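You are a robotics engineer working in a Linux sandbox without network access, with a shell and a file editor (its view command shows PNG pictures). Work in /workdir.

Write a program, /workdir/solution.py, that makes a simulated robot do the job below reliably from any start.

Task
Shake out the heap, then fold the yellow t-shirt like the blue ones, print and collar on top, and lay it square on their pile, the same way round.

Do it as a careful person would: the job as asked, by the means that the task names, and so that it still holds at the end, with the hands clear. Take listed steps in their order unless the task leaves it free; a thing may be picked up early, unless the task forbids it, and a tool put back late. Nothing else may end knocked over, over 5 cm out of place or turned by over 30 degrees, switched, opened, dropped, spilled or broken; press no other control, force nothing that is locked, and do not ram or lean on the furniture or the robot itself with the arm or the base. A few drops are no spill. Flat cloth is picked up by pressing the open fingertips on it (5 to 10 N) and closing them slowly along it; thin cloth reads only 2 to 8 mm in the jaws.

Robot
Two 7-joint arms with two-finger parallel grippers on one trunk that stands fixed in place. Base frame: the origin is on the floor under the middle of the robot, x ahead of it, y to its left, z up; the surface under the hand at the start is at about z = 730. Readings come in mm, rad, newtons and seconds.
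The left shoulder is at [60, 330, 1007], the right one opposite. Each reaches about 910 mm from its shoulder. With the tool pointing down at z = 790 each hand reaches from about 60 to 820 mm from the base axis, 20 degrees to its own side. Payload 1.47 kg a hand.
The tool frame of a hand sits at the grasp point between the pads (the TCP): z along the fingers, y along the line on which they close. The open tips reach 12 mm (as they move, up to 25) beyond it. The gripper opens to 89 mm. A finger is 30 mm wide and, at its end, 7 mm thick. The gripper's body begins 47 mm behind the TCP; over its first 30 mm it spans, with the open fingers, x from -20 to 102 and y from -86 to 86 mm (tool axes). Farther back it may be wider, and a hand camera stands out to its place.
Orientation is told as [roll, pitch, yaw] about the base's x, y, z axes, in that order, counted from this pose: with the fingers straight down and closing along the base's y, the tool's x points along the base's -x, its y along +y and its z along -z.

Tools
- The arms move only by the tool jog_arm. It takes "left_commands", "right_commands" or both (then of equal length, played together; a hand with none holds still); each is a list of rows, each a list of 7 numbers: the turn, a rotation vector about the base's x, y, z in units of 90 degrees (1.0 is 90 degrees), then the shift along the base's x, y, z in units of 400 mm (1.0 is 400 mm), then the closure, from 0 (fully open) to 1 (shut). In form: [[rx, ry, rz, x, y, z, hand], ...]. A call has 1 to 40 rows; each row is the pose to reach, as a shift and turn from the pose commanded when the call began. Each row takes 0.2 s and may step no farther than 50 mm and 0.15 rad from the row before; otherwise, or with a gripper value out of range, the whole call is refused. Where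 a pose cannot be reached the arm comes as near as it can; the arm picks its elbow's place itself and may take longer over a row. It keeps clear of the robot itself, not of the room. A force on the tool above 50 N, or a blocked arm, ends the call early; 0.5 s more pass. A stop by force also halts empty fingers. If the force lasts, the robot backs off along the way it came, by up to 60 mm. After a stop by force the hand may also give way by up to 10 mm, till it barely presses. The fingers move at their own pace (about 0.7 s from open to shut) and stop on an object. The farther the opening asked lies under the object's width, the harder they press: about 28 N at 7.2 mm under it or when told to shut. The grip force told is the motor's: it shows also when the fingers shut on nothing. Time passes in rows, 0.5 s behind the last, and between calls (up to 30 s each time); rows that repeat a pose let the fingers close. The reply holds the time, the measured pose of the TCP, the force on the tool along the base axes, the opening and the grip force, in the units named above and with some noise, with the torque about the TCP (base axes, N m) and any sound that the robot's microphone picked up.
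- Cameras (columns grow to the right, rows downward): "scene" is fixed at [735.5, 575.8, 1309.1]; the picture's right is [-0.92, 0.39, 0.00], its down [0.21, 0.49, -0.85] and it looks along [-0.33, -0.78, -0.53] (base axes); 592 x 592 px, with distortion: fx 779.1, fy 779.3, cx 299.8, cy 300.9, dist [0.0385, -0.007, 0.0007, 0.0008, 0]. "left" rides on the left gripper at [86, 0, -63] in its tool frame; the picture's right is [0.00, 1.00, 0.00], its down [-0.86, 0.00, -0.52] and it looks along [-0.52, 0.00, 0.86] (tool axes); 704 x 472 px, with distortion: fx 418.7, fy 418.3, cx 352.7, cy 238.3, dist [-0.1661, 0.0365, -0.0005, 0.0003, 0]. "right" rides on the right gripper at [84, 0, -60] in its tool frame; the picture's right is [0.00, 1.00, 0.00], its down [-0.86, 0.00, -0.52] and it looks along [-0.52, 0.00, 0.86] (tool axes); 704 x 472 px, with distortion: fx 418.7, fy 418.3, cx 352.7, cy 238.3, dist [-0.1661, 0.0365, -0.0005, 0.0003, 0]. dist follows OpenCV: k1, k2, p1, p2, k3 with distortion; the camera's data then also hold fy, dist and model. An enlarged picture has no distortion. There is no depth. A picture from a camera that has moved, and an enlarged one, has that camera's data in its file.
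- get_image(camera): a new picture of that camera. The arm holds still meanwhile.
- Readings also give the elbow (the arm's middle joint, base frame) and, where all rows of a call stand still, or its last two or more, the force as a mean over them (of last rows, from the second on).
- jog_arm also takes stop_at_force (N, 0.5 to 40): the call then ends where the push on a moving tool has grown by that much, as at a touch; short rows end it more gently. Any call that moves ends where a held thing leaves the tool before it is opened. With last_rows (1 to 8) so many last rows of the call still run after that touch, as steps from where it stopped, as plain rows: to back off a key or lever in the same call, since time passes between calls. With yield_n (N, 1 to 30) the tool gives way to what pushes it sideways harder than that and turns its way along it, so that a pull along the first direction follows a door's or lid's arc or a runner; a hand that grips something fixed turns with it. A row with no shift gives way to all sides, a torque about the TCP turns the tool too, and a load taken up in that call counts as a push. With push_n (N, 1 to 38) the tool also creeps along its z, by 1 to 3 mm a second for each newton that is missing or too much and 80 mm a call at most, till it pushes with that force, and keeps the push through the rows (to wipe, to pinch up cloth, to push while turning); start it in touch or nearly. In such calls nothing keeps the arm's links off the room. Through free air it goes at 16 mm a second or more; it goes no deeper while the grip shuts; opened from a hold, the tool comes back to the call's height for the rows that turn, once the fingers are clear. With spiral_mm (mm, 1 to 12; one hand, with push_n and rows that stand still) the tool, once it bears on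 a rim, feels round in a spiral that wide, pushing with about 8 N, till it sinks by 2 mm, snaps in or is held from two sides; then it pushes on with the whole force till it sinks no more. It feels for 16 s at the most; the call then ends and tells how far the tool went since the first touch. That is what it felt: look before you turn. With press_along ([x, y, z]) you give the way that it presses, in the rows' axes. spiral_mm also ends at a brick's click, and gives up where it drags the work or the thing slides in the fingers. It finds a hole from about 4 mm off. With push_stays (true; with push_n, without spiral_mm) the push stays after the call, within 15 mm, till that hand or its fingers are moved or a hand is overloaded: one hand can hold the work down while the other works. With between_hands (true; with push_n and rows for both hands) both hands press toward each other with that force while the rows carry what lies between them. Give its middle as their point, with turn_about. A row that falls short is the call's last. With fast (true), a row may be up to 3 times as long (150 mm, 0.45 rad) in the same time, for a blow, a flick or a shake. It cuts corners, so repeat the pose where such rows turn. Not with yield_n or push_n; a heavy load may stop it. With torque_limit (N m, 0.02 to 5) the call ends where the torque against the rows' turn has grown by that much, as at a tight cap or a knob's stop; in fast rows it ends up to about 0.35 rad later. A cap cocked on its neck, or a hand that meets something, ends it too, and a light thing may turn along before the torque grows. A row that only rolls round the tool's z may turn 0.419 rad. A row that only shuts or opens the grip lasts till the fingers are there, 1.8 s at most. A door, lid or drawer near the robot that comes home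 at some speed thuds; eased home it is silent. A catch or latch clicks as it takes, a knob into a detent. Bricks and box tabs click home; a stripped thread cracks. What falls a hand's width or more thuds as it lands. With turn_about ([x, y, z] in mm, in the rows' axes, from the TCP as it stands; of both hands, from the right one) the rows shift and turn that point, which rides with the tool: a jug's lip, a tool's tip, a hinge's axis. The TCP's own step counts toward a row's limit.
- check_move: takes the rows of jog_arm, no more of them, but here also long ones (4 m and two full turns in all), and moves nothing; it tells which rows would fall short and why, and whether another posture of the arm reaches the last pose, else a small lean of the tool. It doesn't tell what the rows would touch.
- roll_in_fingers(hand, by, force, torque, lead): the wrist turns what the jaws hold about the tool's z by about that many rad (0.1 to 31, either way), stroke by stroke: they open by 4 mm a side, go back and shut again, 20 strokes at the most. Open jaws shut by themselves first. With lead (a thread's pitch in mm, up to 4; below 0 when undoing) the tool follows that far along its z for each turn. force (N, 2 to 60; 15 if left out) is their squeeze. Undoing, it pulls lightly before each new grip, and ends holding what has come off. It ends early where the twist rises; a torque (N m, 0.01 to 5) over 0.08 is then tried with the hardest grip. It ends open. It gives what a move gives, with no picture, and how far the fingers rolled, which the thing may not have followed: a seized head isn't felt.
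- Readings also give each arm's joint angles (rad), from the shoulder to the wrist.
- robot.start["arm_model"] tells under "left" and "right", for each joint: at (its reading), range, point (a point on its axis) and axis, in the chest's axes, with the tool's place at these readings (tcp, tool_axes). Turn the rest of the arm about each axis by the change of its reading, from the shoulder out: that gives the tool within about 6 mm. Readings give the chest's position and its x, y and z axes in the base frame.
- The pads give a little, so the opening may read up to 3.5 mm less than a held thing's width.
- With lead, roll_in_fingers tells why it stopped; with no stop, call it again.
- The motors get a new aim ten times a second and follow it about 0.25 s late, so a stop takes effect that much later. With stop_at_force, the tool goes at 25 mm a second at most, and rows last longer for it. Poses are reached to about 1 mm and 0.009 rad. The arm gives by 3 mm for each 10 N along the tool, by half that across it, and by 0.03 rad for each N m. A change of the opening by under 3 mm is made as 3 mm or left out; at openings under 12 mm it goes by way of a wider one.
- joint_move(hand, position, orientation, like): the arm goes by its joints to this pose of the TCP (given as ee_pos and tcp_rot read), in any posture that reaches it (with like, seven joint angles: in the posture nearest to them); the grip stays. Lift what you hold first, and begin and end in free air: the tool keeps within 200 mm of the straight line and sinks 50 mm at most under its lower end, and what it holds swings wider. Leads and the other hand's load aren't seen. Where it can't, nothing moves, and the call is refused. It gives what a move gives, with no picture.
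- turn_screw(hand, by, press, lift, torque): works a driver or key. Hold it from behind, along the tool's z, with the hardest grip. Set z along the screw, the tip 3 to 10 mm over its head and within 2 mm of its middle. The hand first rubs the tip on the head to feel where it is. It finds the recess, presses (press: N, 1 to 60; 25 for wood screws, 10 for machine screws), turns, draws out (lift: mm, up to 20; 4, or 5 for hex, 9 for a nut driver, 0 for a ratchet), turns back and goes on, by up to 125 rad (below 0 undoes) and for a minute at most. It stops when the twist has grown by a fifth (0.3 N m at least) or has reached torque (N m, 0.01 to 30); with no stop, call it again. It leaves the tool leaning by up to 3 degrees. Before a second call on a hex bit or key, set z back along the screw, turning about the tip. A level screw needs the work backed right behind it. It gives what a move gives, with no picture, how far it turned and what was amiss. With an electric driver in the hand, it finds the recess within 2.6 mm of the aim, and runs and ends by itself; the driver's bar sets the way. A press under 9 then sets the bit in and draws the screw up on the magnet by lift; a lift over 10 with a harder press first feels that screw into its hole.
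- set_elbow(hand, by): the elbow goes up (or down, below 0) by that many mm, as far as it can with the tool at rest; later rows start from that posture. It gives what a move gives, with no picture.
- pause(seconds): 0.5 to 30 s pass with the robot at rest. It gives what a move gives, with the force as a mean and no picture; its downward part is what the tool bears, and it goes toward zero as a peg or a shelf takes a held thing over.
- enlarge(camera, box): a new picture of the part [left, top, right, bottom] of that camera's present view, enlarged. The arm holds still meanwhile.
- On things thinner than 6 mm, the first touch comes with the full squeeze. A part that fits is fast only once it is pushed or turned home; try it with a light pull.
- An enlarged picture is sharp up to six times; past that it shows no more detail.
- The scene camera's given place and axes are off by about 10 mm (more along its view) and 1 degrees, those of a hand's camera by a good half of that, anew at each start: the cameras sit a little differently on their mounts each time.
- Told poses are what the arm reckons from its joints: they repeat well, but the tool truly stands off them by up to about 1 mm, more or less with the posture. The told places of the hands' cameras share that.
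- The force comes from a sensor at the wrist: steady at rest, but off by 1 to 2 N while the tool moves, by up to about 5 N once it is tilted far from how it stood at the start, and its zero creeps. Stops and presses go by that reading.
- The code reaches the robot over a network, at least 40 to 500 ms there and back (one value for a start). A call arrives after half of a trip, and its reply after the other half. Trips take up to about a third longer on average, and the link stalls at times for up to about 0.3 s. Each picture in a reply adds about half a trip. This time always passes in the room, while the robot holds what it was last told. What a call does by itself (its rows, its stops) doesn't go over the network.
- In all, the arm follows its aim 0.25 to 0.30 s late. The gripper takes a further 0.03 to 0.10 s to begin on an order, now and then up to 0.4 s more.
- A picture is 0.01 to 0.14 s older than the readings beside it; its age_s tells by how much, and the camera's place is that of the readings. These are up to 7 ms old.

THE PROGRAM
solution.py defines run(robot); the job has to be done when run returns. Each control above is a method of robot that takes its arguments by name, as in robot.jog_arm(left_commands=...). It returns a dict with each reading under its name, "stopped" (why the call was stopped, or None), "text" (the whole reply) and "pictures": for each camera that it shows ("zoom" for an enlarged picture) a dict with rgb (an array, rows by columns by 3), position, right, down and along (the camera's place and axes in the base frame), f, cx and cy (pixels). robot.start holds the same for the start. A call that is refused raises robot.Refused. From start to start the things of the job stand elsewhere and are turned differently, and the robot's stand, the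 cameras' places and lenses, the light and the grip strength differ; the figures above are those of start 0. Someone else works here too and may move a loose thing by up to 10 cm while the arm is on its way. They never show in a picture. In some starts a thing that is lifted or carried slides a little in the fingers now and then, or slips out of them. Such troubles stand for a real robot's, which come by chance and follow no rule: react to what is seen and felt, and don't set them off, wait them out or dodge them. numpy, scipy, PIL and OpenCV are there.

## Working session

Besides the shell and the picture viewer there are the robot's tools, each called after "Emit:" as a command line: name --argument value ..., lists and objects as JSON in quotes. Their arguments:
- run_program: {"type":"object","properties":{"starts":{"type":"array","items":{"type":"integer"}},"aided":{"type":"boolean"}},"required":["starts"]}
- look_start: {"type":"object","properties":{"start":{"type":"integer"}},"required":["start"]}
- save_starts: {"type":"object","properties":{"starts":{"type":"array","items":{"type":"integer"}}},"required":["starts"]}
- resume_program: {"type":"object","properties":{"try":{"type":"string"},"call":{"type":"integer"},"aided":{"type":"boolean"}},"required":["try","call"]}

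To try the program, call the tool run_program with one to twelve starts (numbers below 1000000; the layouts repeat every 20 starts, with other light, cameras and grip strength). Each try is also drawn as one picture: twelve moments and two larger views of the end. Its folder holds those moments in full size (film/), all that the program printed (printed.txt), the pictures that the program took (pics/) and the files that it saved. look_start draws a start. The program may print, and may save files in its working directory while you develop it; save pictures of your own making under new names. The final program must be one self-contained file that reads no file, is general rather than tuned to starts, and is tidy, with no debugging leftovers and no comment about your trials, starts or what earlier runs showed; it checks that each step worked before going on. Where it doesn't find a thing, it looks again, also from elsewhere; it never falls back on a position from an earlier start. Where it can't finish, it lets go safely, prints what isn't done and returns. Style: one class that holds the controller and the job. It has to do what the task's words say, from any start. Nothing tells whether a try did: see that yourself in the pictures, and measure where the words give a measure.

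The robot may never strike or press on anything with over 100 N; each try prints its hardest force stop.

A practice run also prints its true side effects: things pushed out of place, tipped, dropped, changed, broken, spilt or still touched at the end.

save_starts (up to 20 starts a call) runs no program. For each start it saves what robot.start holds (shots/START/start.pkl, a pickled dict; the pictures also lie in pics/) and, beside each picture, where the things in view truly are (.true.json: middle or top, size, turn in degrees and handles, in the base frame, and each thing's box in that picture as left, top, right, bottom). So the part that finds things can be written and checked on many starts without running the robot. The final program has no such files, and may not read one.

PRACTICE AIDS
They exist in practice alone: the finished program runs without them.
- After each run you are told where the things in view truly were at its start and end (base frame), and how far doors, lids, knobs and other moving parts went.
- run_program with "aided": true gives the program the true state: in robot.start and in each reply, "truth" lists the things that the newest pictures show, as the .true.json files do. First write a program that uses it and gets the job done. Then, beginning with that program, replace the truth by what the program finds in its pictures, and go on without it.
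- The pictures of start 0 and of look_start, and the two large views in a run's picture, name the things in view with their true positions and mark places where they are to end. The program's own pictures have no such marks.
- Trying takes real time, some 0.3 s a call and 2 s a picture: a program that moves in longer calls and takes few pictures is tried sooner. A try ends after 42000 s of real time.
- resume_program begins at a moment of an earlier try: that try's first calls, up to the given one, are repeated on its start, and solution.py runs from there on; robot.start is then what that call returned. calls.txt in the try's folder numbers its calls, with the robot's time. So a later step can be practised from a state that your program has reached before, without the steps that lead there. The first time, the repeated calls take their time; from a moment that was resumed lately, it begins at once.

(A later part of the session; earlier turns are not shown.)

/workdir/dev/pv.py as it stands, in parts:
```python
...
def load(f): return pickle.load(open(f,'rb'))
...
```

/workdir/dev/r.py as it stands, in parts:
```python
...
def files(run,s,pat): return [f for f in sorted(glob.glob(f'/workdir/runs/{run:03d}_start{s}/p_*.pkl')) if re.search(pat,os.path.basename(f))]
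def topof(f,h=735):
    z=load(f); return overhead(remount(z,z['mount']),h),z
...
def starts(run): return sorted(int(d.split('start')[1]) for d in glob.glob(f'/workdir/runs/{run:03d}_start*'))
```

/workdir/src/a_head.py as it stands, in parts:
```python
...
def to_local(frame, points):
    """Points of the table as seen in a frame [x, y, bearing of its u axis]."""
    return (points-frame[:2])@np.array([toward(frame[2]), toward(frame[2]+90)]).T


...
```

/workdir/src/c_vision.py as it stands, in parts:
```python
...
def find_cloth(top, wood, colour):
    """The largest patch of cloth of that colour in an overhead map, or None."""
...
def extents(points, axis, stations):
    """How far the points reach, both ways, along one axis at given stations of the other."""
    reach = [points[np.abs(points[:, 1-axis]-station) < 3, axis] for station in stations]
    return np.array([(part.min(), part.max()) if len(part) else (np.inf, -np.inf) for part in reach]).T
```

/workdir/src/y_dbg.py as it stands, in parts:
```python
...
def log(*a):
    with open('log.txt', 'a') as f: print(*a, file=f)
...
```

```bash
cd /workdir/src; sed -n 300,600p e_job.py; cat x_trial.py y_dbg.py z_run.py
```

```text
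            frame = np.r_[to_table(shirt.frame, [shirt.length+past, 0]), wrap(shirt.frame[2]-180)]
            frame = moved_along(frame, max(290-frame[0], 0))
            stages.append(abreast(dict.fromkeys(SIDE, 0), frame, self.TABLE+height, span, lean))
        self.move({hand: [opened(shifted(pose, rise=140), 70)]+2*[shifted(pose, rise=40)] for hand, pose in stages[0].items()}, 120)
        self.move(in_turn(stages[0], *stages), 20)
        self.move({hand: [shifted(pose, rise=85)] for hand, pose in stages[-1].items()})
        return 'smoothed'

    def draw_back(self, shirt, way):
        """Draw a flat shirt that hangs over the table's edge back onto it, by the shoulders."""
        heading = wrap(shirt.frame[2]-180)
        poses = {hand: least_leaning(hand, level_poses(to_table(shirt.frame, [52, -100*side]), self.TABLE, heading))
                 for hand, side in SIDE.items()}
        self.pinch(poses)
        stages = [{hand: shifted(pose, along*toward(heading), rise) for hand, pose in poses.items()}
                  for along, rise in ((25, 55), (way+25, 55), (way+5, 12), (way+5, 12))]
        self.carry(in_turn(*stages), 25)
        self.let_go(stages[-1])
        return 'drawn back'

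    def count_since(self, move, earlier):
        """How often a move has been made since another one was."""
        return list(takewhile(lambda made: made != earlier, reversed(self.moves))).count(move)

    def open_further(self, cloth):
        """Make the move that promises most toward a flat shirt, and tell which it was."""
        shaken = 'shaken' in self.moves
        stuck = self.count_since('laid', 'shaken') > 3
        choices = spreading_holds(cloth, self.last_held, self.moves[-1:] in (['laid'], ['turned']))
        choices = [choice for choice in choices if not (stuck and choice[2])]
        for a, b, whole_hem in choices[self.moves[-3:].count('failed')//2:][:5]:
            whole_hem = whole_hem and shaken
            body_beyond = (cloth.points.mean(0)-b)@toward(bearing(a-b)-90) > 0
            if body_beyond != (len(cloth.printed) > 60):
                a, b = b, a
            holds = [hold_at(cloth, tip, 16 if whole_hem else 24) for tip in (a, b)]
            poses = self.on_table(a) and self.on_table(b) and pinch_pair(*holds, self.TABLE, 200*whole_hem)
            if poses:
                return self.lay_by_hem(poses, cloth) if whole_hem else self.shake(poses)
        self.drag_in(cloth)
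        return 'dragged'

    def next_move(self, cloth):
        """The move that the cloth needs next, or None if the shirt lies ready to be folded."""
        shirt = read_shirt(cloth)
        if shirt and len(cloth.printed) > 60 and abs(wrap(shirt.frame[2]-180-self.LAID[2])) < 11.5:
            ahead, aside = to_table(shirt.frame, [SHIRT_LENGTH-20, 0])-self.LAID[:2]
            may_retry = self.moves[-1:] != ['failed']
            if ahead < 70 and abs(aside) < 50:
                if ahead < -62 and self.count_since('drawn back', 'laid') < 2 and may_retry:
                    return lambda: self.draw_back(shirt, -ahead)
                if ((shirt.shortest < SHIRT_LENGTH-18 or ahead > 35) and ahead > -50
                        and self.count_since('smoothed', 'laid') < 2 and may_retry):
                    return lambda: self.smooth_hem(shirt)
                if shirt.shortest > SHIRT_LENGTH-40 and -62 <= ahead <= 35:
                    return None
        return lambda: self.open_further(cloth)

    def lay_flat(self):
        """Shake the shirt out till it lies flat and face up, with its collar far. Gives the cloth as it lies then."""
        while True:
            cloth = self.look_at_work()
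            move = self.next_move(cloth)
            if move is None:
                return cloth
            self.require(len(self.moves) < self.MOST_SPREADS, "the shirt doesn't come to lie flat")
            try:
                self.moves.append(move())
            except RuntimeError:
                self.moves.append('failed')
                self.put_down()

    # ------------------------------------------------------------ folding

    LIFT = (150, 140, 10)
    END = 10
    NARROWER = (24, 0)
    OFFSET = 4
    INSET = 20
    GRIP = 52
    BACK = 15

    def fold_side(self, frame, side, shoulder, hem):
        """Raise the crease between two places till the side hangs free, and lay it back with the side underneath."""
        heading, outward = wrap(frame[2]-180), side*toward(frame[2]+90)
        poses = {hand: least_leaning(hand, level_poses(to_table(frame, place), self.TABLE, heading)[2:])
                 for hand, place in (('right', shoulder), ('left', hem))}
        self.pinch(poses)
        height, inward, stretch = self.LIFT

        def crease(inward, height):
            return {hand: shifted(pose, -SIDE[hand]*stretch/2*toward(heading)-inward*outward, height)
                    for hand, pose in poses.items()}

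        self.carry(in_turn(crease(inward, height)), 40)
        end = crease(self.END, 10)
        self.carry(in_turn(crease(28, 22), end, end), 30)
        self.let_go(end, 28)

    def fold_sides(self, cloth):
        """Fold both sides under, each with its sleeve; at the shoulders, which spread later, a little farther."""
        frame, widths = fit_shirt(cloth), self.pile.size[1]-np.array(self.NARROWER)
        local = to_local(frame, cloth.edge)
        across = np.array([self.OFFSET, np.median(extents(local, 1, [310, 330, 350]).mean(0))])-widths/2
        for side in (-1, 1):
            top, bottom = extents(local, 0, across)
            self.fold_side(frame, side, [top[0]+self.INSET, across[0]], [bottom[1]-26, across[1]])
            cloth = self.look_at_work(8)
            local = to_local(frame, cloth.edge)
            self.require(cloth.area > 55000 and (side*local[:, 1]).max() < widths[1]/2+40, "a side didn't fold under")
            across = np.median(extents(local, 1, [60, 80, 100, 330, 350, 370])[0].reshape(2, 3), axis=1)+widths
        strip = read_box(cloth, wrap(frame[2]-180))
        self.require(strip.size[0] > 365 and abs(strip.size[1]-self.pile.size[1]) < 30 and strip.sticking_out < 22,
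                     "the sides aren't folded straight")
        return cloth, strip

    # ------------------------------------------------------------ stacking

    def slide_board(self, start, goal):
        """Slide the board under the pile from one frame to another, with two fingertips on its edge."""
        side = np.sign(start[1]-goal[1])
        ways = [distance(start[:2], goal[:2])*toward(frame[2]-90*side) for frame in (start, goal)]
        course = CubicHermiteSpline([0, 1], [start[:2], goal[:2]], ways)
        path = []
        for part, gap in [(0, 60)]+[(part, 34) for part in np.linspace(0, 1, 9)]:
            behind = bearing(course(part, 1))+180*side
            place = course(part)+(self.pile.size[1]/2+gap)*toward(behind)
            path.append(least_leaning('right', level_poses(place, self.TABLE-3, behind)))
        self.move({'right': [opened(shifted(path[0], rise=170), 70)]+2*[shifted(path[0], rise=80)]}, 100)
        self.attempt({'right': [shifted(path[0], rise=3)]}, 20, stop_at_force=8)
        if self.pose('right')[2] < path[0][2]+9:
            away = shifted(path[-1], 20*toward(goal[2]+90*side), 5)
            self.move({'right': [*path, path[-1], away, shifted(away, rise=90)]}, [10, 10]+10*[20]+[45])

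    def fetch_pile(self, cloth):
        """Bring the pile, on its board, beside the cloth, where both hands reach it."""
        self.pile = self.find_pile(self.pile.frame)
        self.home = self.pile.frame
        turn = np.clip(-self.home[2]/2, 0, 12)
        beside = cloth.edge[cloth.edge[:, 0] < 600, 1].min()
        goal = np.array([450, beside-self.pile.size[1]/2-45-1.7*turn, turn])
        for _ in range(3):
            self.slide_board(self.pile.frame, goal)
            self.pile = self.find_pile(goal)
            if self.pile.frame[1] > goal[1]-50:
                return
        raise RuntimeError("the pile's board doesn't slide")

    def return_pile(self, colour):
        """Slide the board back to where it stood. The colour is that of the shirt on top."""
        for _ in range(3):
            self.slide_board(self.pile.frame, self.home)
            top = self.look(colour, self.pile_height+5, [view_from(*self.home[:2]+[0, 100], 1350), *self.WORK_VIEWS])
            self.pile.frame = read_box(top, self.home[2]).frame
            if abs(self.pile.frame[1]-self.home[1]) < 35:
                self.home = None
                return
        raise RuntimeError("the pile's board isn't back in its place")

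    def lay_on_pile(self, grip, width):
        """Lift the strip by its middle, so that it hangs folded in half, and draw it onto the pile, collar first."""
        span = np.clip(width-50, 112, 140)
        self.pinch(abreast(self.FACING, grip, self.TABLE+3, span, 0, 12), self.GRIP)
        pile, length = self.pile.frame, self.pile.size[0]

        def over(frame, along, above, lean):
            return abreast(self.FACING, moved_along(frame, along), self.pile_height+above, span+4, lean, 12)

        self.carry(in_turn(over(grip, 0, 80, 0), over(grip, 0, length+30, 20)), 40)
        self.carry(in_turn(*3*[over(pile, length/2+15, length+30, 35)]), 40)
        end = over(pile, self.BACK-length/2, 14, 0)
        self.carry(in_turn(over(pile, length/2+10, length-25, 35), end, end), 30)
        self.let_go(end, 30)

    def pat_down(self):
        """Press the folded shirt lightly, at its fold and at its shoulders."""
        for along in (-75, 45):
            pats = abreast(self.FACING, moved_along(self.pile.frame, along), self.pile_height+5, 112, 12, 12)
            self.move({hand: [opened(shifted(pose, rise=80), 45), shifted(pose, rise=45)] for hand, pose in pats.items()})
            self.attempt(in_turn(pats), 20, stop_at_force=5)
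            self.move({hand: [shifted(self.pose(hand), rise=70)] for hand in SIDE})

    def inspect(self):
        """The rectangle of the shirt on the pile, with whether it is neat and whether it is square with the pile."""
        pile = self.pile
        cloth = self.look('yellow', self.pile_height+12, [view_from(*pile.frame[:2]-[20, 0], 1300), *self.WORK_VIEWS])
        packet = read_folded(cloth, pile.frame[2])
        packet.neat = (np.abs(packet.size-pile.size-14).max() < 18 and packet.sticking_out < 15 and packet.fill > 0.9
                       and len(cloth.pink) > 0.45*len(pile.cloth.pink) and distance(packet.emblem, pile.emblem) < 28)
        packet.square = ((np.abs(to_local(pile.frame, cloth.edge))-pile.size/2).max() < 28
                         and colour_masks(cloth.top, self.wood).blue.sum()*PIXEL**2 < 3200)
        return packet

    def stack(self, cloth, strip):
        """Fetch the pile, and fold the strip in half onto it."""
        self.fetch_pile(cloth)
        cloth = self.look_at_work(8)
        strip = read_box(cloth, strip.frame[2])
        local = to_local(strip.frame, cloth.edge)
        middle = local[:, 0].max()-self.pile.size[0]-16
        low, high = np.median(extents(local, 1, middle+np.array([-15, 0, 15])), axis=1)
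        self.require(140 < high-low < 220, 'the folded sides have come open')
        self.lay_on_pile(np.r_[to_table(strip.frame, [middle, (low+high)/2]), strip.frame[2]], high-low)
        self.pat_down()
        packet = self.inspect()
        self.require(packet.neat, "the shirt isn't folded neatly")
        self.require(packet.square, "the shirt doesn't lie square on the pile")

    def clear_pile(self):
        """Lift the shirt off the pile and its board, and slide them back."""
        cloth = self.look_at_work(25)
        if np.abs(to_local(self.pile.frame, cloth.points)).max(1).min() < 130:
            place = cloth.points[distance(cloth.points, cloth.points.mean(0)).argmin()]
            down = least_leaning('right', level_poses(place, self.TABLE, 0))
            self.move({'right': [opened(shifted(down, rise=200), 44)]+2*[shifted(down, rise=105)]}, 100)
            self.attempt({'right': [down]}, 20, stop_at_force=5)
            down = self.pose('right')
            self.carry({'right': [opened(down, 22), opened(down, 0), shifted(down, rise=20)]})
            high, end = pose_at(place, self.TABLE+520), pose_at([520, -20], self.TABLE+60)
            self.carry({'right': [high, pose_at([520, -100], self.TABLE+520), end, end]}, 80)
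            self.let_go({'right': end})
        self.last_held = []
        self.pile = self.find_pile(self.pile.frame)
        self.return_pile('blue')

    # ------------------------------------------------------------ the whole job

    def fold_and_stack(self):
        """Shake, fold and stack; a fold that goes wrong is shaken out and begun anew."""
        for folds in range(1, self.MOST_FOLDS+1):
            self.left_to_do = 'shaking out, folding and stacking the shirt'
            flat = self.lay_flat()
            try:
                self.left_to_do = 'folding the shirt and stacking it neatly'
                return self.stack(*self.fold_sides(flat))
            except RuntimeError:
                if folds == self.MOST_FOLDS or len(self.moves) > self.MOST_SPREADS-3:
                    raise
            self.put_down()
            if self.home is not None:
                self.clear_pile()

    def give_up(self, trouble):
        print(f'Not done: {self.left_to_do}, because {trouble}.')
        self.put_down()
        try:
            if self.home is not None:
                self.retire(self.WORK_VIEWS[1])
                self.slide_board(self.pile.frame, self.home)
            self.retire(self.PARK['right'])
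        except RuntimeError as more:
            print(f'Not done: tidying up, because {more}.')

    def run(self):
        try:
            self.get_ready()
            self.measure_pile()
            self.fold_and_stack()
            self.left_to_do = 'putting the pile back in its place'
            self.return_pile('yellow')
            self.retire(self.PARK['right'])
        except RuntimeError as trouble:
            self.give_up(trouble)

SWEEPS = [[(-60, 6, 200, -18), (80, 4, 200, -18)],
          [(-65, -1, 200, 0), (-15, -1, 200, 0), (10, 12, 200, -4), (55, 3, 200, -12)],
          [(-65, -1, 170, 0), (0, -1, 205, 0), (65, 1, 240, -12)],
          [(-65, -1, 160, 0), (-15, -1, 190, 0), (10, 12, 210, -4), (55, 3, 250, -12)]]
VARIANTS = {  # start: sweep, short, narrower, offset, inset, end
    10: (0, 55, (24, 0), 4, 20, 10), 4: (0, 10, (30, 0), 5, 20, 10),
    11: (1, 55, (30, 0), 5, 28, 10), 7: (1, 55, (24, 0), 4, 20, 5),
    18: (2, 55, (24, 0), 4, 28, 10), 1: (2, 55, (30, 0), 5, 20, 5),
    19: (3, 55, (36, 0), 5, 24, 10), 3: (3, 55, (24, 0), 4, 20, 10),
    14: (1, 55, (24, 0), 4, 20, 10), 9: (3, 55, (30, 0), 5, 28, 5),
    15: (1, 55, (30, 0), 5, 20, 10), 2: (3, 55, (24, 0), 4, 28, 10)}
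CAP = 9000
def show(box):
    return {k: np.round(np.array(v, float), 2).tolist() for k, v in vars(box).items() if k != 'cloth'}
class Trial(ShirtFolder):
    snapping = False
    MOST_FOLDS = 1
    def require(self, condition, trouble):
        if not condition: log('TROUBLE', trouble)
        if trouble not in ("a side didn't fold under", "the sides aren't folded straight"): super().require(condition, trouble)
    def snap(self, point):
        x, y = project(self.robot.start['pictures']['scene'], np.array(point, float))
        x, y = np.clip([x, y], 150, 591-150)
        self.robot.enlarge(camera='scene', box=[int(x-150), int(y-150), int(x+150), int(y+150)])
    def carry(self, paths, step=45):
        try: super().carry(paths, step)
        finally:
            if self.snapping and sys._getframe(1).f_code.co_name != 'pinch':
                self.snap(np.mean([self.pose(h)[:3] for h in paths], 0)*[1, 1, .4]+[0, 0, .6*760])
    def open_further(self, cloth):
        if time.time()-self.robot.t0 > CAP: raise TimeoutError
        move = super().open_further(cloth); log('MOVE', move); return move
    def hang_up(self, poses, middle, opening):
        log('SPREAD', opening == 32, poses['left'].round().tolist(), poses['right'].round().tolist())
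        return super().hang_up(poses, middle, opening)
    def fold_side(self, frame, side, shoulder, hem):
        log('SIDE', side, frame, np.round(shoulder), np.round(hem))
        super().fold_side(frame, side, shoulder, hem)
    def fold_sides(self, cloth):
        cloth, strip = super().fold_sides(cloth); log('STRIP', show(strip)); return cloth, strip
    def fetch_pile(self, cloth):
        super().fetch_pile(cloth); log('PILE', self.home, show(self.pile), self.pile_height)
    def lay_on_pile(self, grip, width):
        log('GRIP', grip, width); super().lay_on_pile(grip, width)
    def smooth_hem(self, shirt):
        log('SMOOTH', shirt); return super().smooth_hem(shirt)
    def draw_back(self, shirt, way):
        log('DRAW', shirt, way); return super().draw_back(shirt, way)
    def inspect(self):
        packet = super().inspect(); log('PLACED', show(packet), len(packet.cloth.pink), len(self.pile.cloth.pink))
        self.snap([*packet.frame[:2], 790])
        return packet
    def give_up(self, trouble):
        if self.home is not None and 'shirt' in str(trouble): self.return_pile('yellow')
        super().give_up(trouble)
def run(robot):
    import traceback
    k = start_number(robot)
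    spy = Spy(robot); job = spy.job = Trial(spy)
    job.k = k; sweep, job.SHORT, job.NARROWER, job.OFFSET, job.INSET, job.END = VARIANTS[k]; job.SWEEP = SWEEPS[sweep]
    log('VARIANT', k, VARIANTS[k])
    try: job.run()
    except Exception as e:
        log(traceback.format_exc()); print('FAILED', repr(e))
    print(job.moves)

import time, pickle, sys
np.set_printoptions(precision=1, suppress=True, linewidth=200)
CENTRES = {(521,-155):0,(538,-153):1,(515,-162):2,(516,-151):3,(523,-148):4,(509,-159):5,(528,-148):6,(515,-151):7,(516,-171):8,(515,-178):9,(542,-161):10,(533,-172):12,(533,-150):13,(532,-181):14,(518,-173):15,(531,-174):16,(531,-156):17,(513,-153):18,(539,-154):19}
def log(*a):
    with open('log.txt', 'a') as f: print(*a, file=f)
def layout(robot):
    t = [t for t in robot.start.get('truth') or [] if 'yellow' in t['name']]
    return CENTRES[min(CENTRES, key=lambda c: np.hypot(c[0]-t[0]['centre'][0], c[1]-t[0]['centre'][1]))] if t else 0
class Spy:
    def __init__(s, robot):
        s.r = robot; s.start = robot.start; s.Refused = robot.Refused; s.t0 = time.time(); s.n = 0; s.calls = 0; s.job = None
    def __getattr__(s, name):
        def call(**kw):
            f = sys._getframe(1); names = []
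            while f: names.append(f.f_code.co_name); f = f.f_back
            names = [n for n in names if n not in ('send', 'move', 'attempt', 'carry', 'picture', 'look', 'call', 'snap') and not n.startswith('<')]
            r = getattr(s.r, name)(**kw); s.calls += 1
            if name in ('get_image', 'enlarge'):
                c = 'zoom' if name == 'enlarge' else kw['camera']
                tag = names[1] if names[0] == 'look_at_work' else names[0]
                pickle.dump({**r['pictures'][c], 'truth': r.get('truth'), 'mount': s.job.mount, 'wood': s.job.wood, 'held': s.job.last_held}, open(f'p_{s.n:03d}_{c}_{tag}.pkl', 'wb'))
                if c != 'right': log(f'   pic {s.n} {c} {tag} call {s.calls}', *[f"open {t.get('lies_open')}" for t in r.get('truth') or [] if 'yellow' in t['name']])
                s.n += 1
            else:
                extra = [l for l in r['text'].split('\n') if not l.startswith(('time_s', 'left_', 'right_', 'chest', 'left joints', 'right joints'))]
                hs = [h for h in SIDE if h+'_commands' in kw or kw.get('hand') == h]
                n = len(kw.get(hs[0]+'_commands', [])) if hs else 0
                log(f"[{r['time_s']:.1f} real {time.time()-s.t0:.0f}] jog {names[0]} n={n}", *[f"{h[0].upper()} {np.array(r[h+'_ee_pos'])} w{r[h+'_gripper_width']} F{r[h+'_force']} q{np.round(r[h+'_joint angles'],1)}" for h in hs], *extra)
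            return r
        return call


def run(robot):
    ShirtFolder(robot).run()
```

```bash
cd /workdir/dev; cat t21.py; cat r.py; cat t14.py; ls ../runs | tail -30
```

```text
exec(open('/workdir/dev/r.py').read())
for run in map(int,sys.argv[1:]):
  for s in starts(run):
    fs=[f for f in files(run,s,'zoom_inspect') if abs(load(f)['along'][2])>.9]
    if not fs: continue
    L=open(f'/workdir/runs/{run:03d}_start{s}/log.txt').read()
    z=load(fs[0]); y=[t for t in z['truth'] if 'yellow' in t['name']][0]; b=[t for t in z['truth'] if 'blue' in t['name']][0]
    fr=np.r_[b['centre'][:2],b['yaw']+90]; c=to_local(fr,np.array(y['corners'])[:,:2]); n=to_local(fr,np.array(y['neck'][:2])); o=to_local(fr,np.array(y['own_corners'])[:,:2])
    cl=find_cloth(topof(fs[0],795)[0],z['wood'],'yellow'); e=to_local(fr,cl.edge); lo,hi=extents(e,1,[-95,-40,20,70])
    w=re.findall(r'jog pinch n=\d+ L.*? w([\d.]+) .*? w([\d.]+) ',L)[-1]
    print(run,s,re.search(r'VARIANT \d+ (.*)',L)[1],'| fold u',c[:2,0].round(),'v',c[:2,1].round(),'sh v',c[[3,2],1].round(),'w',(c[0,1]-c[1,1]).round(),(c[3,1]-c[2,1]).round(),'neck',n.round(),'hem',o[:2].round().tolist(),'top',y['top_z']-782,'pic',e[:,0].min().round(),e[:,0].max().round(),hi.round(),lo.round(),w)
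exec(open('/workdir/dev/t1.py').read().split("if __name__")[0]); exec(open('/workdir/src/d_shape.py').read())
import os,re
def files(run,s,pat): return [f for f in sorted(glob.glob(f'/workdir/runs/{run:03d}_start{s}/p_*.pkl')) if re.search(pat,os.path.basename(f))]
def topof(f,h=735):
    z=load(f); return overhead(remount(z,z['mount']),h),z
def clothof(f,h=735,col='yellow'):
    top,z=topof(f,h); c=find_cloth(top,z['wood'],col)
    if c: c.truth=[t for t in z['truth'] or [] if 'yellow' in t['name']]; c.held=z['held']
    return c
def grid(im):
    for x in range(300,801,100):
        for y in range(-1000,201,100): cv2.drawMarker(im,px([x,y]),(0,0,255),cv2.MARKER_CROSS,7,1)
    return im
def starts(run): return sorted(int(d.split('start')[1]) for d in glob.glob(f'/workdir/runs/{run:03d}_start*'))
exec(open('/workdir/dev/r.py').read())
ims=[]; run=int(sys.argv[1])
hand=lambda fs:[f for f in fs if abs(load(f)['along'][2])>.9]
for s in map(int,sys.argv[2:]):
    fs=files(run,s,'zoom_lay_flat')[-1:]+files(run,s,'zoom_fold_sides')
    row=[crop(grid(topof(f,738)[0]),f'{s}',790,280,150,-360) for f in fs]
    js=hand(files(run,s,'zoom_inspect'))
    for f in js[:1]:
        c=load(f)['position']; top=topof(f,792)[0]; row.append(crop(top,f'{s}',c[0]+190,c[0]-150,c[1]+170,c[1]-170))
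    row=[cv2.resize(r,row[0].shape[1::-1]) for r in row]
    ims+=row+[np.zeros_like(row[0])]*(4-len(row))
sheet(ims,4,'a',1.0)
014_start43
014_start49
014_start5
014_start7
014_start8
014_start9
015_start0
015_start1
015_start12
015_start13
015_start16
015_start23
015_start27
015_start3
015_start4
015_start5
015_start6
015_start7
016_start1
016_start10
016_start11
016_start14
016_start15
016_start18
016_start19
016_start2
016_start3
016_start4
016_start7
016_start9
```

```bash
cd /workdir/dev; cat > t21.py <<'EOF'
exec(open('/workdir/dev/r.py').read())
for run in map(int,sys.argv[1:]):
  for s in starts(run):
    fs=[f for f in files(run,s,'zoom_inspect') if abs(load(f)['along'][2])>.9]
    if not fs: continue
    L=open(f'/workdir/runs/{run:03d}_start{s}/log.txt').read()
    z=load(fs[0]); y=[t for t in z['truth'] if 'yellow' in t['name']][0]
    for f in [g for g in files(run,s,'') if g<=fs[0]][::-1]:
        b=[t for t in load(f)['truth'] if 'blue' in t['name']]
        if b: b=b[0]; break
    fr=np.r_[b['centre'][:2],b['yaw']+90]; c=to_local(fr,np.array(y['corners'])[:,:2]); n=to_local(fr,np.array(y['neck'][:2])); o=to_local(fr,np.array(y['own_corners'])[:,:2])
    cl=find_cloth(topof(fs[0],795)[0],z['wood'],'yellow'); e=to_local(fr,cl.edge); lo,hi=extents(e,1,[-95,-40,20,70])
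    w=re.findall(r'jog pinch n=\d+ L.*? w([\d.]+) .*? w([\d.]+) ',L)[-1]
    print(run,s,re.search(r'VARIANT \d+ (.*)',L)[1],'| fold u',c[:2,0].round(),'v',c[:2,1].round(),'sh v',c[[3,2],1].round(),'w',(c[0,1]-c[1,1]).round(),(c[3,1]-c[2,1]).round(),'neck',n.round(),'hem',o[:2].round().tolist(),'top',y['top_z']-782,'pic',e[:,0].min().round(),e[:,0].max().round(),hi.round(),lo.round(),w)
EOF
python3 t21.py 16; python3 t14.py 16 1 2 7 11 18 19
```

```text
16 1 (2, 55, (30, 0), 5, 20, 5) | fold u [-102. -106.] v [ 88. -85.] sh v [ 97. -95.] w 173.0 192.0 neck [105.   2.] hem [[91.0, 50.0], [82.0, -44.0]] top 33.0 pic -112.0 115.0 [87. 84. 95. 98.] [-88. -89. -91. -95.] ('6.4', '7.2')
16 2 (3, 55, (24, 0), 4, 28, 10) | fold u [-108. -105.] v [ 80. -82.] sh v [ 89. -95.] w 161.0 184.0 neck [104.   2.] hem [[91.0, 57.0], [62.0, -45.0]] top 32.0 pic -113.0 116.0 [86. 87. 95. 94.] [-88. -92. -97. -98.] ('6.5', '6.8')
16 3 (3, 55, (24, 0), 4, 20, 10) | fold u [-110. -104.] v [ 84. -80.] sh v [121. -77.] w 164.0 197.0 neck [101.   8.] hem [[77.0, 50.0], [86.0, -74.0]] top 38.0 pic -115.0 117.0 [ 89.  99. 111. 120.] [-83. -86. -91. -93.] ('4.8', '7.7')
16 4 (0, 10, (30, 0), 5, 20, 10) | fold u [-110. -112.] v [ 77. -80.] sh v [ 82. -85.] w 157.0 167.0 neck [123.   9.] hem [[49.0, 44.0], [66.0, -81.0]] top 41.0 pic -113.0 121.0 [ 79.  87. 108.  88.] [ -84. -105. -107. -102.] ('4.0', '5.3')
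16 7 (1, 55, (24, 0), 4, 20, 5) | fold u [ -98. -106.] v [ 90. -80.] sh v [  95. -101.] w 170.0 196.0 neck [105.   7.] hem [[88.0, 49.0], [76.0, -60.0]] top 36.0 pic -116.0 114.0 [89. 92. 98. 98.] [ -83.  -91. -101. -101.] ('8.4', '7.1')
16 9 (3, 55, (30, 0), 5, 28, 5) | fold u [-111. -107.] v [ 84. -80.] sh v [ 116. -100.] w 164.0 217.0 neck [105.  14.] hem [[88.0, 90.0], [82.0, -86.0]] top 33.0 pic -116.0 119.0 [ 86.  93. 107. 115.] [ -86.  -93. -108. -106.] ('8.1', '7.8')
16 11 (1, 55, (30, 0), 5, 28, 10) | fold u [-107. -109.] v [ 85. -85.] sh v [ 86. -84.] w 170.0 170.0 neck [97.  2.] hem [[77.0, 47.0], [78.0, -72.0]] top 35.0 pic -119.0 112.0 [85. 86. 93. 92.] [ -86.  -94. -101.  -93.] ('6.4', '6.4')
16 14 (1, 55, (24, 0), 4, 20, 10) | fold u [-112. -102.] v [ 90. -91.] sh v [ 114. -112.] w 181.0 225.0 neck [104.  36.] hem [[91.0, 82.0], [81.0, -113.0]] top 34.0 pic -117.0 112.0 [ 91.  96. 105. 105.] [ -92. -102. -112. -115.] ('5.6', '7.6')
16 15 (1, 55, (30, 0), 5, 20, 10) | fold u [ -99. -106.] v [ 87. -82.] sh v [  87. -111.] w 169.0 198.0 neck [104.  16.] hem [[87.0, 71.0], [85.0, -102.0]] top 34.0 pic -115.0 116.0 [ 87.  93. 104. 104.] [ -83.  -95. -107. -110.] ('6.8', '7.2')
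16 18 (2, 55, (24, 0), 4, 28, 10) | fold u [-113. -105.] v [ 82. -88.] sh v [105. -98.] w 170.0 203.0 neck [102.  19.] hem [[89.0, 75.0], [83.0, -76.0]] top 37.0 pic -118.0 115.0 [ 86.  95. 105. 109.] [ -92.  -93. -107. -108.] ('7.6', '6.0')
16 19 (3, 55, (36, 0), 5, 24, 10) | fold u [-109. -108.] v [ 83. -82.] sh v [ 110. -111.] w 165.0 221.0 neck [104.  -2.] hem [[71.0, 74.0], [55.0, -46.0]] top 45.0 pic -114.0 113.0 [ 83.  92. 103. 108.] [ -85.  -95. -104. -108.] ('4.7', '4.4')
```

View /workdir/v/a.png

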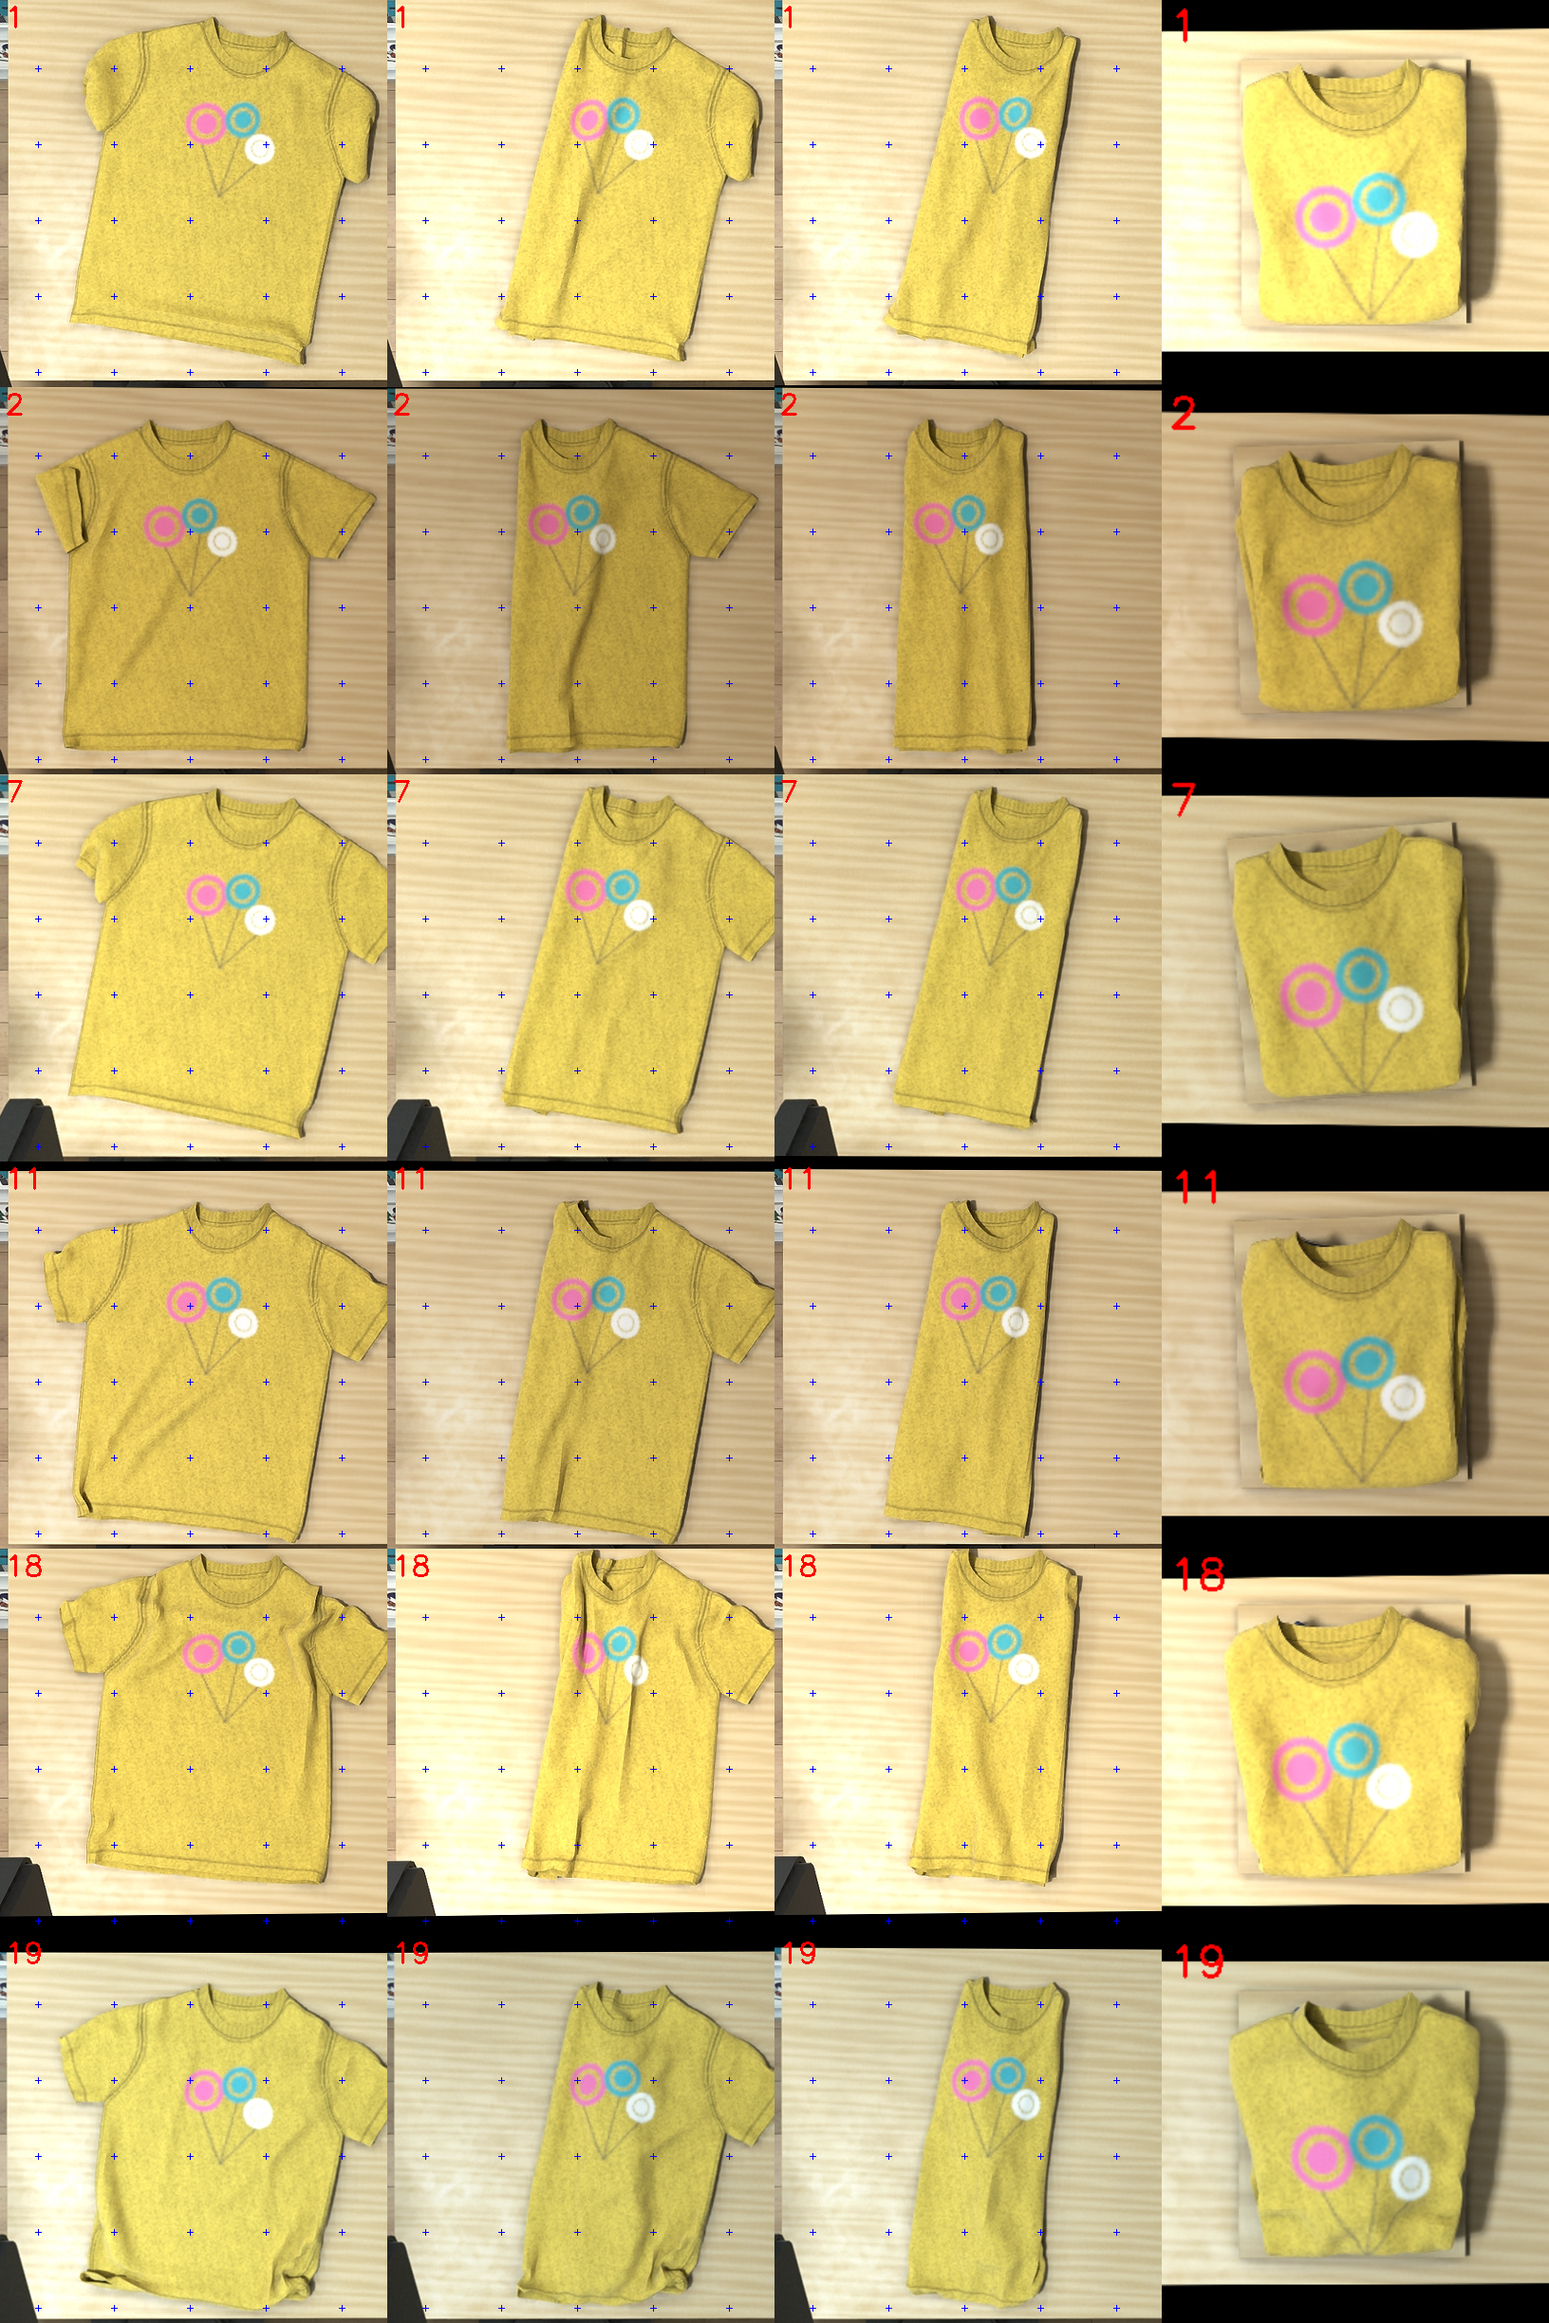

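```bash
cd /workdir/dev; python3 t14.py 16 3 4 9 14 15; cat t16.py; python3 t16.py 16
```

```text
exec(open('/workdir/dev/r.py').read())
run=int(sys.argv[1])
for s in starts(run):
    L=open(f'/workdir/runs/{run:03d}_start{s}/log.txt').read()
    fs=files(run,s,'zoom_fold_sides')
    if not fs: continue
    f0=[f for f in files(run,s,'zoom_lay_flat') if f<fs[0]][-1]; c=clothof(f0); fr=fit_shirt(c)
    print(s,re.search('VARIANT (.*)',L)[1])
    for f in [f0]+fs[:2]:
        c=clothof(f,738); t=c.truth[0]; own=to_local(fr,np.array(t['own_corners'])[:,:2]); z=np.array(t['own_corners'])[:,2]-730
        lo,hi=extents(to_local(fr,c.edge),1,[60,130,220,300,380])
        print('   ',' '.join(f'({u:.0f},{v:.0f},{h:.0f})' for (u,v),h in zip(own,z)),'neck',to_local(fr,np.array(t['neck'][:2])).round(),'pink',to_local(fr,c.pink.mean(0)).round(),'top',t['top_z']-730,lo.round(),hi.round())
1 1 (2, 55, (30, 0), 5, 20, 5)
    (444,-159,2) (435,154,13) (131,164,1) (122,-180,1) neck [22. -5.] pink [149. -31.] top 29.0 [-168. -198. -158. -157. -157.] [165. 183. 158. 157. 157.]
    (444,-66,2) (433,145,12) (131,164,1) (119,44,1) neck [ 18. -10.] pink [146. -38.] top 30.0 [-80. -86. -91. -94. -97.] [161. 180. 150. 148. 148.]
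    (443,-66,2) (435,56,2) (110,-28,5) (125,54,1) neck [19. -4.] pink [142. -32.] top 27.0 [-76. -78. -83. -88. -93.] [72. 76. 79. 87. 92.]
2 2 (3, 55, (24, 0), 4, 28, 10)
    (431,-157,19) (438,148,15) (99,243,6) (68,-160,15) neck [14. -2.] pink [143. -31.] top 21.0 [-168. -178. -154. -155. -159.] [164. 231. 159. 158. 157.]
    (441,-25,2) (434,136,14) (100,235,6) (105,5,1) neck [17. -3.] pink [141. -35.] top 27.0 [-73. -74. -80. -83. -86.] [162. 226. 149. 148. 147.]
    (439,-23,2) (429,50,3) (99,-29,5) (104,10,1) neck [18.  0.] pink [140. -38.] top 32.0 [-74. -74. -79. -83. -86.] [82. 85. 90. 92. 94.]
3 3 (3, 55, (24, 0), 4, 20, 10)
    (435,-162,6) (435,144,10) (88,184,35) (92,-226,6) neck [17.  9.] pink [141. -35.] top 35.0 [-157. -228. -159. -158. -154.] [175. 194. 161. 157. 155.]
    (433,-21,3) (434,134,9) (89,180,35) (101,17,1) neck [14.  5.] pink [140. -32.] top 35.0 [-73. -80. -86. -87. -87.] [166. 192. 154. 149. 146.]
    (432,-17,2) (440,54,2) (104,2,8) (102,17,1) neck [19. -5.] pink [139. -36.] top 34.0 [-82. -83. -84. -84. -82.] [74. 77. 82. 86. 90.]
4 4 (0, 10, (30, 0), 5, 20, 10)
    (432,-153,14) (421,119,12) (120,177,1) (99,-155,1) neck [15.  4.] pink [142. -41.] top 27.0 [-160. -186. -156. -156. -160.] [167. 184. 149. 146. 133.]
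    (430,-24,2) (416,109,12) (122,176,1) (102,28,1) neck [12. -1.] pink [139. -41.] top 31.0 [-67. -72. -78. -87. -97.] [170. 185. 143. 139. 122.]
    (417,-17,3) (416,49,7) (98,-2,7) (99,28,3) neck [ 7. -5.] pink [130. -43.] top 43.0 [-62. -71. -80. -90. -91.] [76. 76. 75. 76. 85.]
7 7 (1, 55, (24, 0), 4, 20, 5)
    (446,-161,3) (434,153,12) (94,236,10) (124,-198,2) neck [15. -5.] pink [150. -37.] top 26.0 [-163. -207. -161. -160. -158.] [177. 231. 159. 159. 157.]
    (447,-49,2) (431,139,12) (96,222,10) (125,39,1) neck [ 17. -13.] pink [146. -49.] top 22.0 [-80. -84. -88. -92. -97.] [166. 218. 145. 146. 143.]
    (445,-37,2) (433,43,1) (98,-15,12) (128,-18,14) neck [14. -9.] pink [144. -45.] top 29.0 [-80. -82. -86. -87. -92.] [79. 82. 86. 88. 90.]
9 9 (3, 55, (30, 0), 5, 28, 5)
    (438,-154,2) (441,145,2) (117,158,1) (112,-199,4) neck [11. -2.] pink [151. -31.] top 28.0 [-162. -202. -157. -156. -155.] [170. 182. 155. 155. 149.]
    (443,-51,2) (438,142,2) (120,156,1) (121,30,1) neck [ 11. -11.] pink [149. -41.] top 26.0 [-76. -82. -86. -86. -95.] [162. 180. 147. 146. 143.]
    (441,-50,2) (444,43,2) (102,15,2) (128,-17,19) neck [ 14. -10.] pink [146. -37.] top 34.0 [-80. -81. -83. -85. -93.] [76. 78. 82. 86. 90.]
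10 10 (0, 55, (24, 0), 4, 20, 10)
    (433,-155,11) (425,109,6) (72,131,18) (92,-199,6) neck [28.  7.] pink [146. -33.] top 35.0 [-146. -211. -157. -157. -155.] [165. 169. 156. 152. 142.]
    (442,-53,2) (428,105,6) (71,137,18) (145,-1,1) neck [22. -3.] pink [142. -25.] top 37.0 [-74. -71. -76. -81. -90.] [171. 171. 153. 148. 139.]
11 11 (1, 55, (30, 0), 5, 28, 10)
    (434,-140,16) (438,140,13) (95,237,7) (97,-217,14) neck [16.  3.] pink [142. -36.] top 20.0 [-157. -224. -160. -157. -153.] [170. 234. 157. 154. 150.]
    (436,-51,2) (440,128,12) (98,229,7) (104,44,5) neck [14. -5.] pink [139. -39.] top 28.0 [-74. -82. -87. -94. -96.] [164. 228. 151. 147. 142.]
    (435,-44,2) (442,39,2) (118,-6,17) (112,-13,13) neck [17. -6.] pink [138. -36.] top 29.0 [ -74.  -80.  -87.  -95. -101.] [74. 76. 79. 80. 86.]
14 14 (1, 55, (24, 0), 4, 20, 10)
    (453,-149,3) (440,134,2) (104,140,1) (122,-135,1) neck [ 20. -15.] pink [159. -33.] top 21.0 [-142. -177. -157. -151. -143.] [166. 187. 158. 155. 150.]
    (453,-38,2) (439,130,2) (105,139,1) (143,22,1) neck [ 11. -19.] pink [154. -36.] top 25.0 [-69. -77. -80. -83. -83.] [166. 183. 149. 146. 143.]
    (452,-39,2) (437,70,6) (105,-25,7) (145,22,1) neck [ 14. -22.] pink [152. -43.] top 28.0 [-77. -81. -85. -85. -86.] [ 96.  97.  97. 100. 103.]
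15 15 (1, 55, (30, 0), 5, 20, 10)
    (438,-163,7) (443,131,2) (94,147,1) (124,-213,15) neck [ 8. -5.] pink [149. -32.] top 27.0 [-156. -228. -158. -153. -156.] [167. 180. 149. 149. 146.]
    (442,-29,2) (440,127,2) (96,144,1) (122,28,1) neck [10. -8.] pink [146. -34.] top 25.0 [-71. -77. -83. -87. -90.] [162. 177. 141. 140. 137.]
    (441,-28,2) (442,46,5) (110,-18,5) (125,43,1) neck [11. -9.] pink [141. -38.] top 29.0 [-74. -77. -84. -86. -90.] [75. 81. 83. 84. 92.]
18 18 (2, 55, (24, 0), 4, 28, 10)
    (432,-154,13) (423,151,16) (90,210,8) (93,-222,11) neck [18. -4.] pink [142. -34.] top 27.0 [-153. -221. -158. -157. -153.] [165. 207. 143. 154. 159.]
    (443,-51,2) (426,136,15) (90,212,8) (109,43,1) neck [ 15. -21.] pink [142. -39.] top 34.0 [-79. -74. -73. -80. -85.] [169. 209. 143. 146. 148.]
    (441,-51,2) (431,71,2) (93,-26,10) (111,48,1) neck [ 15. -20.] pink [140. -47.] top 29.0 [-86. -82. -84. -81. -85.] [ 89.  90.  94.  99. 101.]
19 19 (3, 55, (36, 0), 5, 24, 10)
    (404,-157,20) (386,126,23) (92,232,9) (106,-220,6) neck [14.  3.] pink [148. -33.] top 26.0 [-167. -222. -158. -153. -150.] [169. 225. 156. 148. 141.]
    (432,-36,2) (377,112,23) (96,230,11) (131,46,8) neck [12. -3.] pink [141. -38.] top 33.0 [-74. -79. -85. -91. -89.] [171. 225. 148. 140. 128.]
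    (416,-23,2) (388,43,2) (87,13,8) (135,-33,12) neck [ 6. -3.] pink [137. -43.] top 39.0 [-76. -83. -91. -93. -92.] [65. 71. 71. 76. 88.]
```

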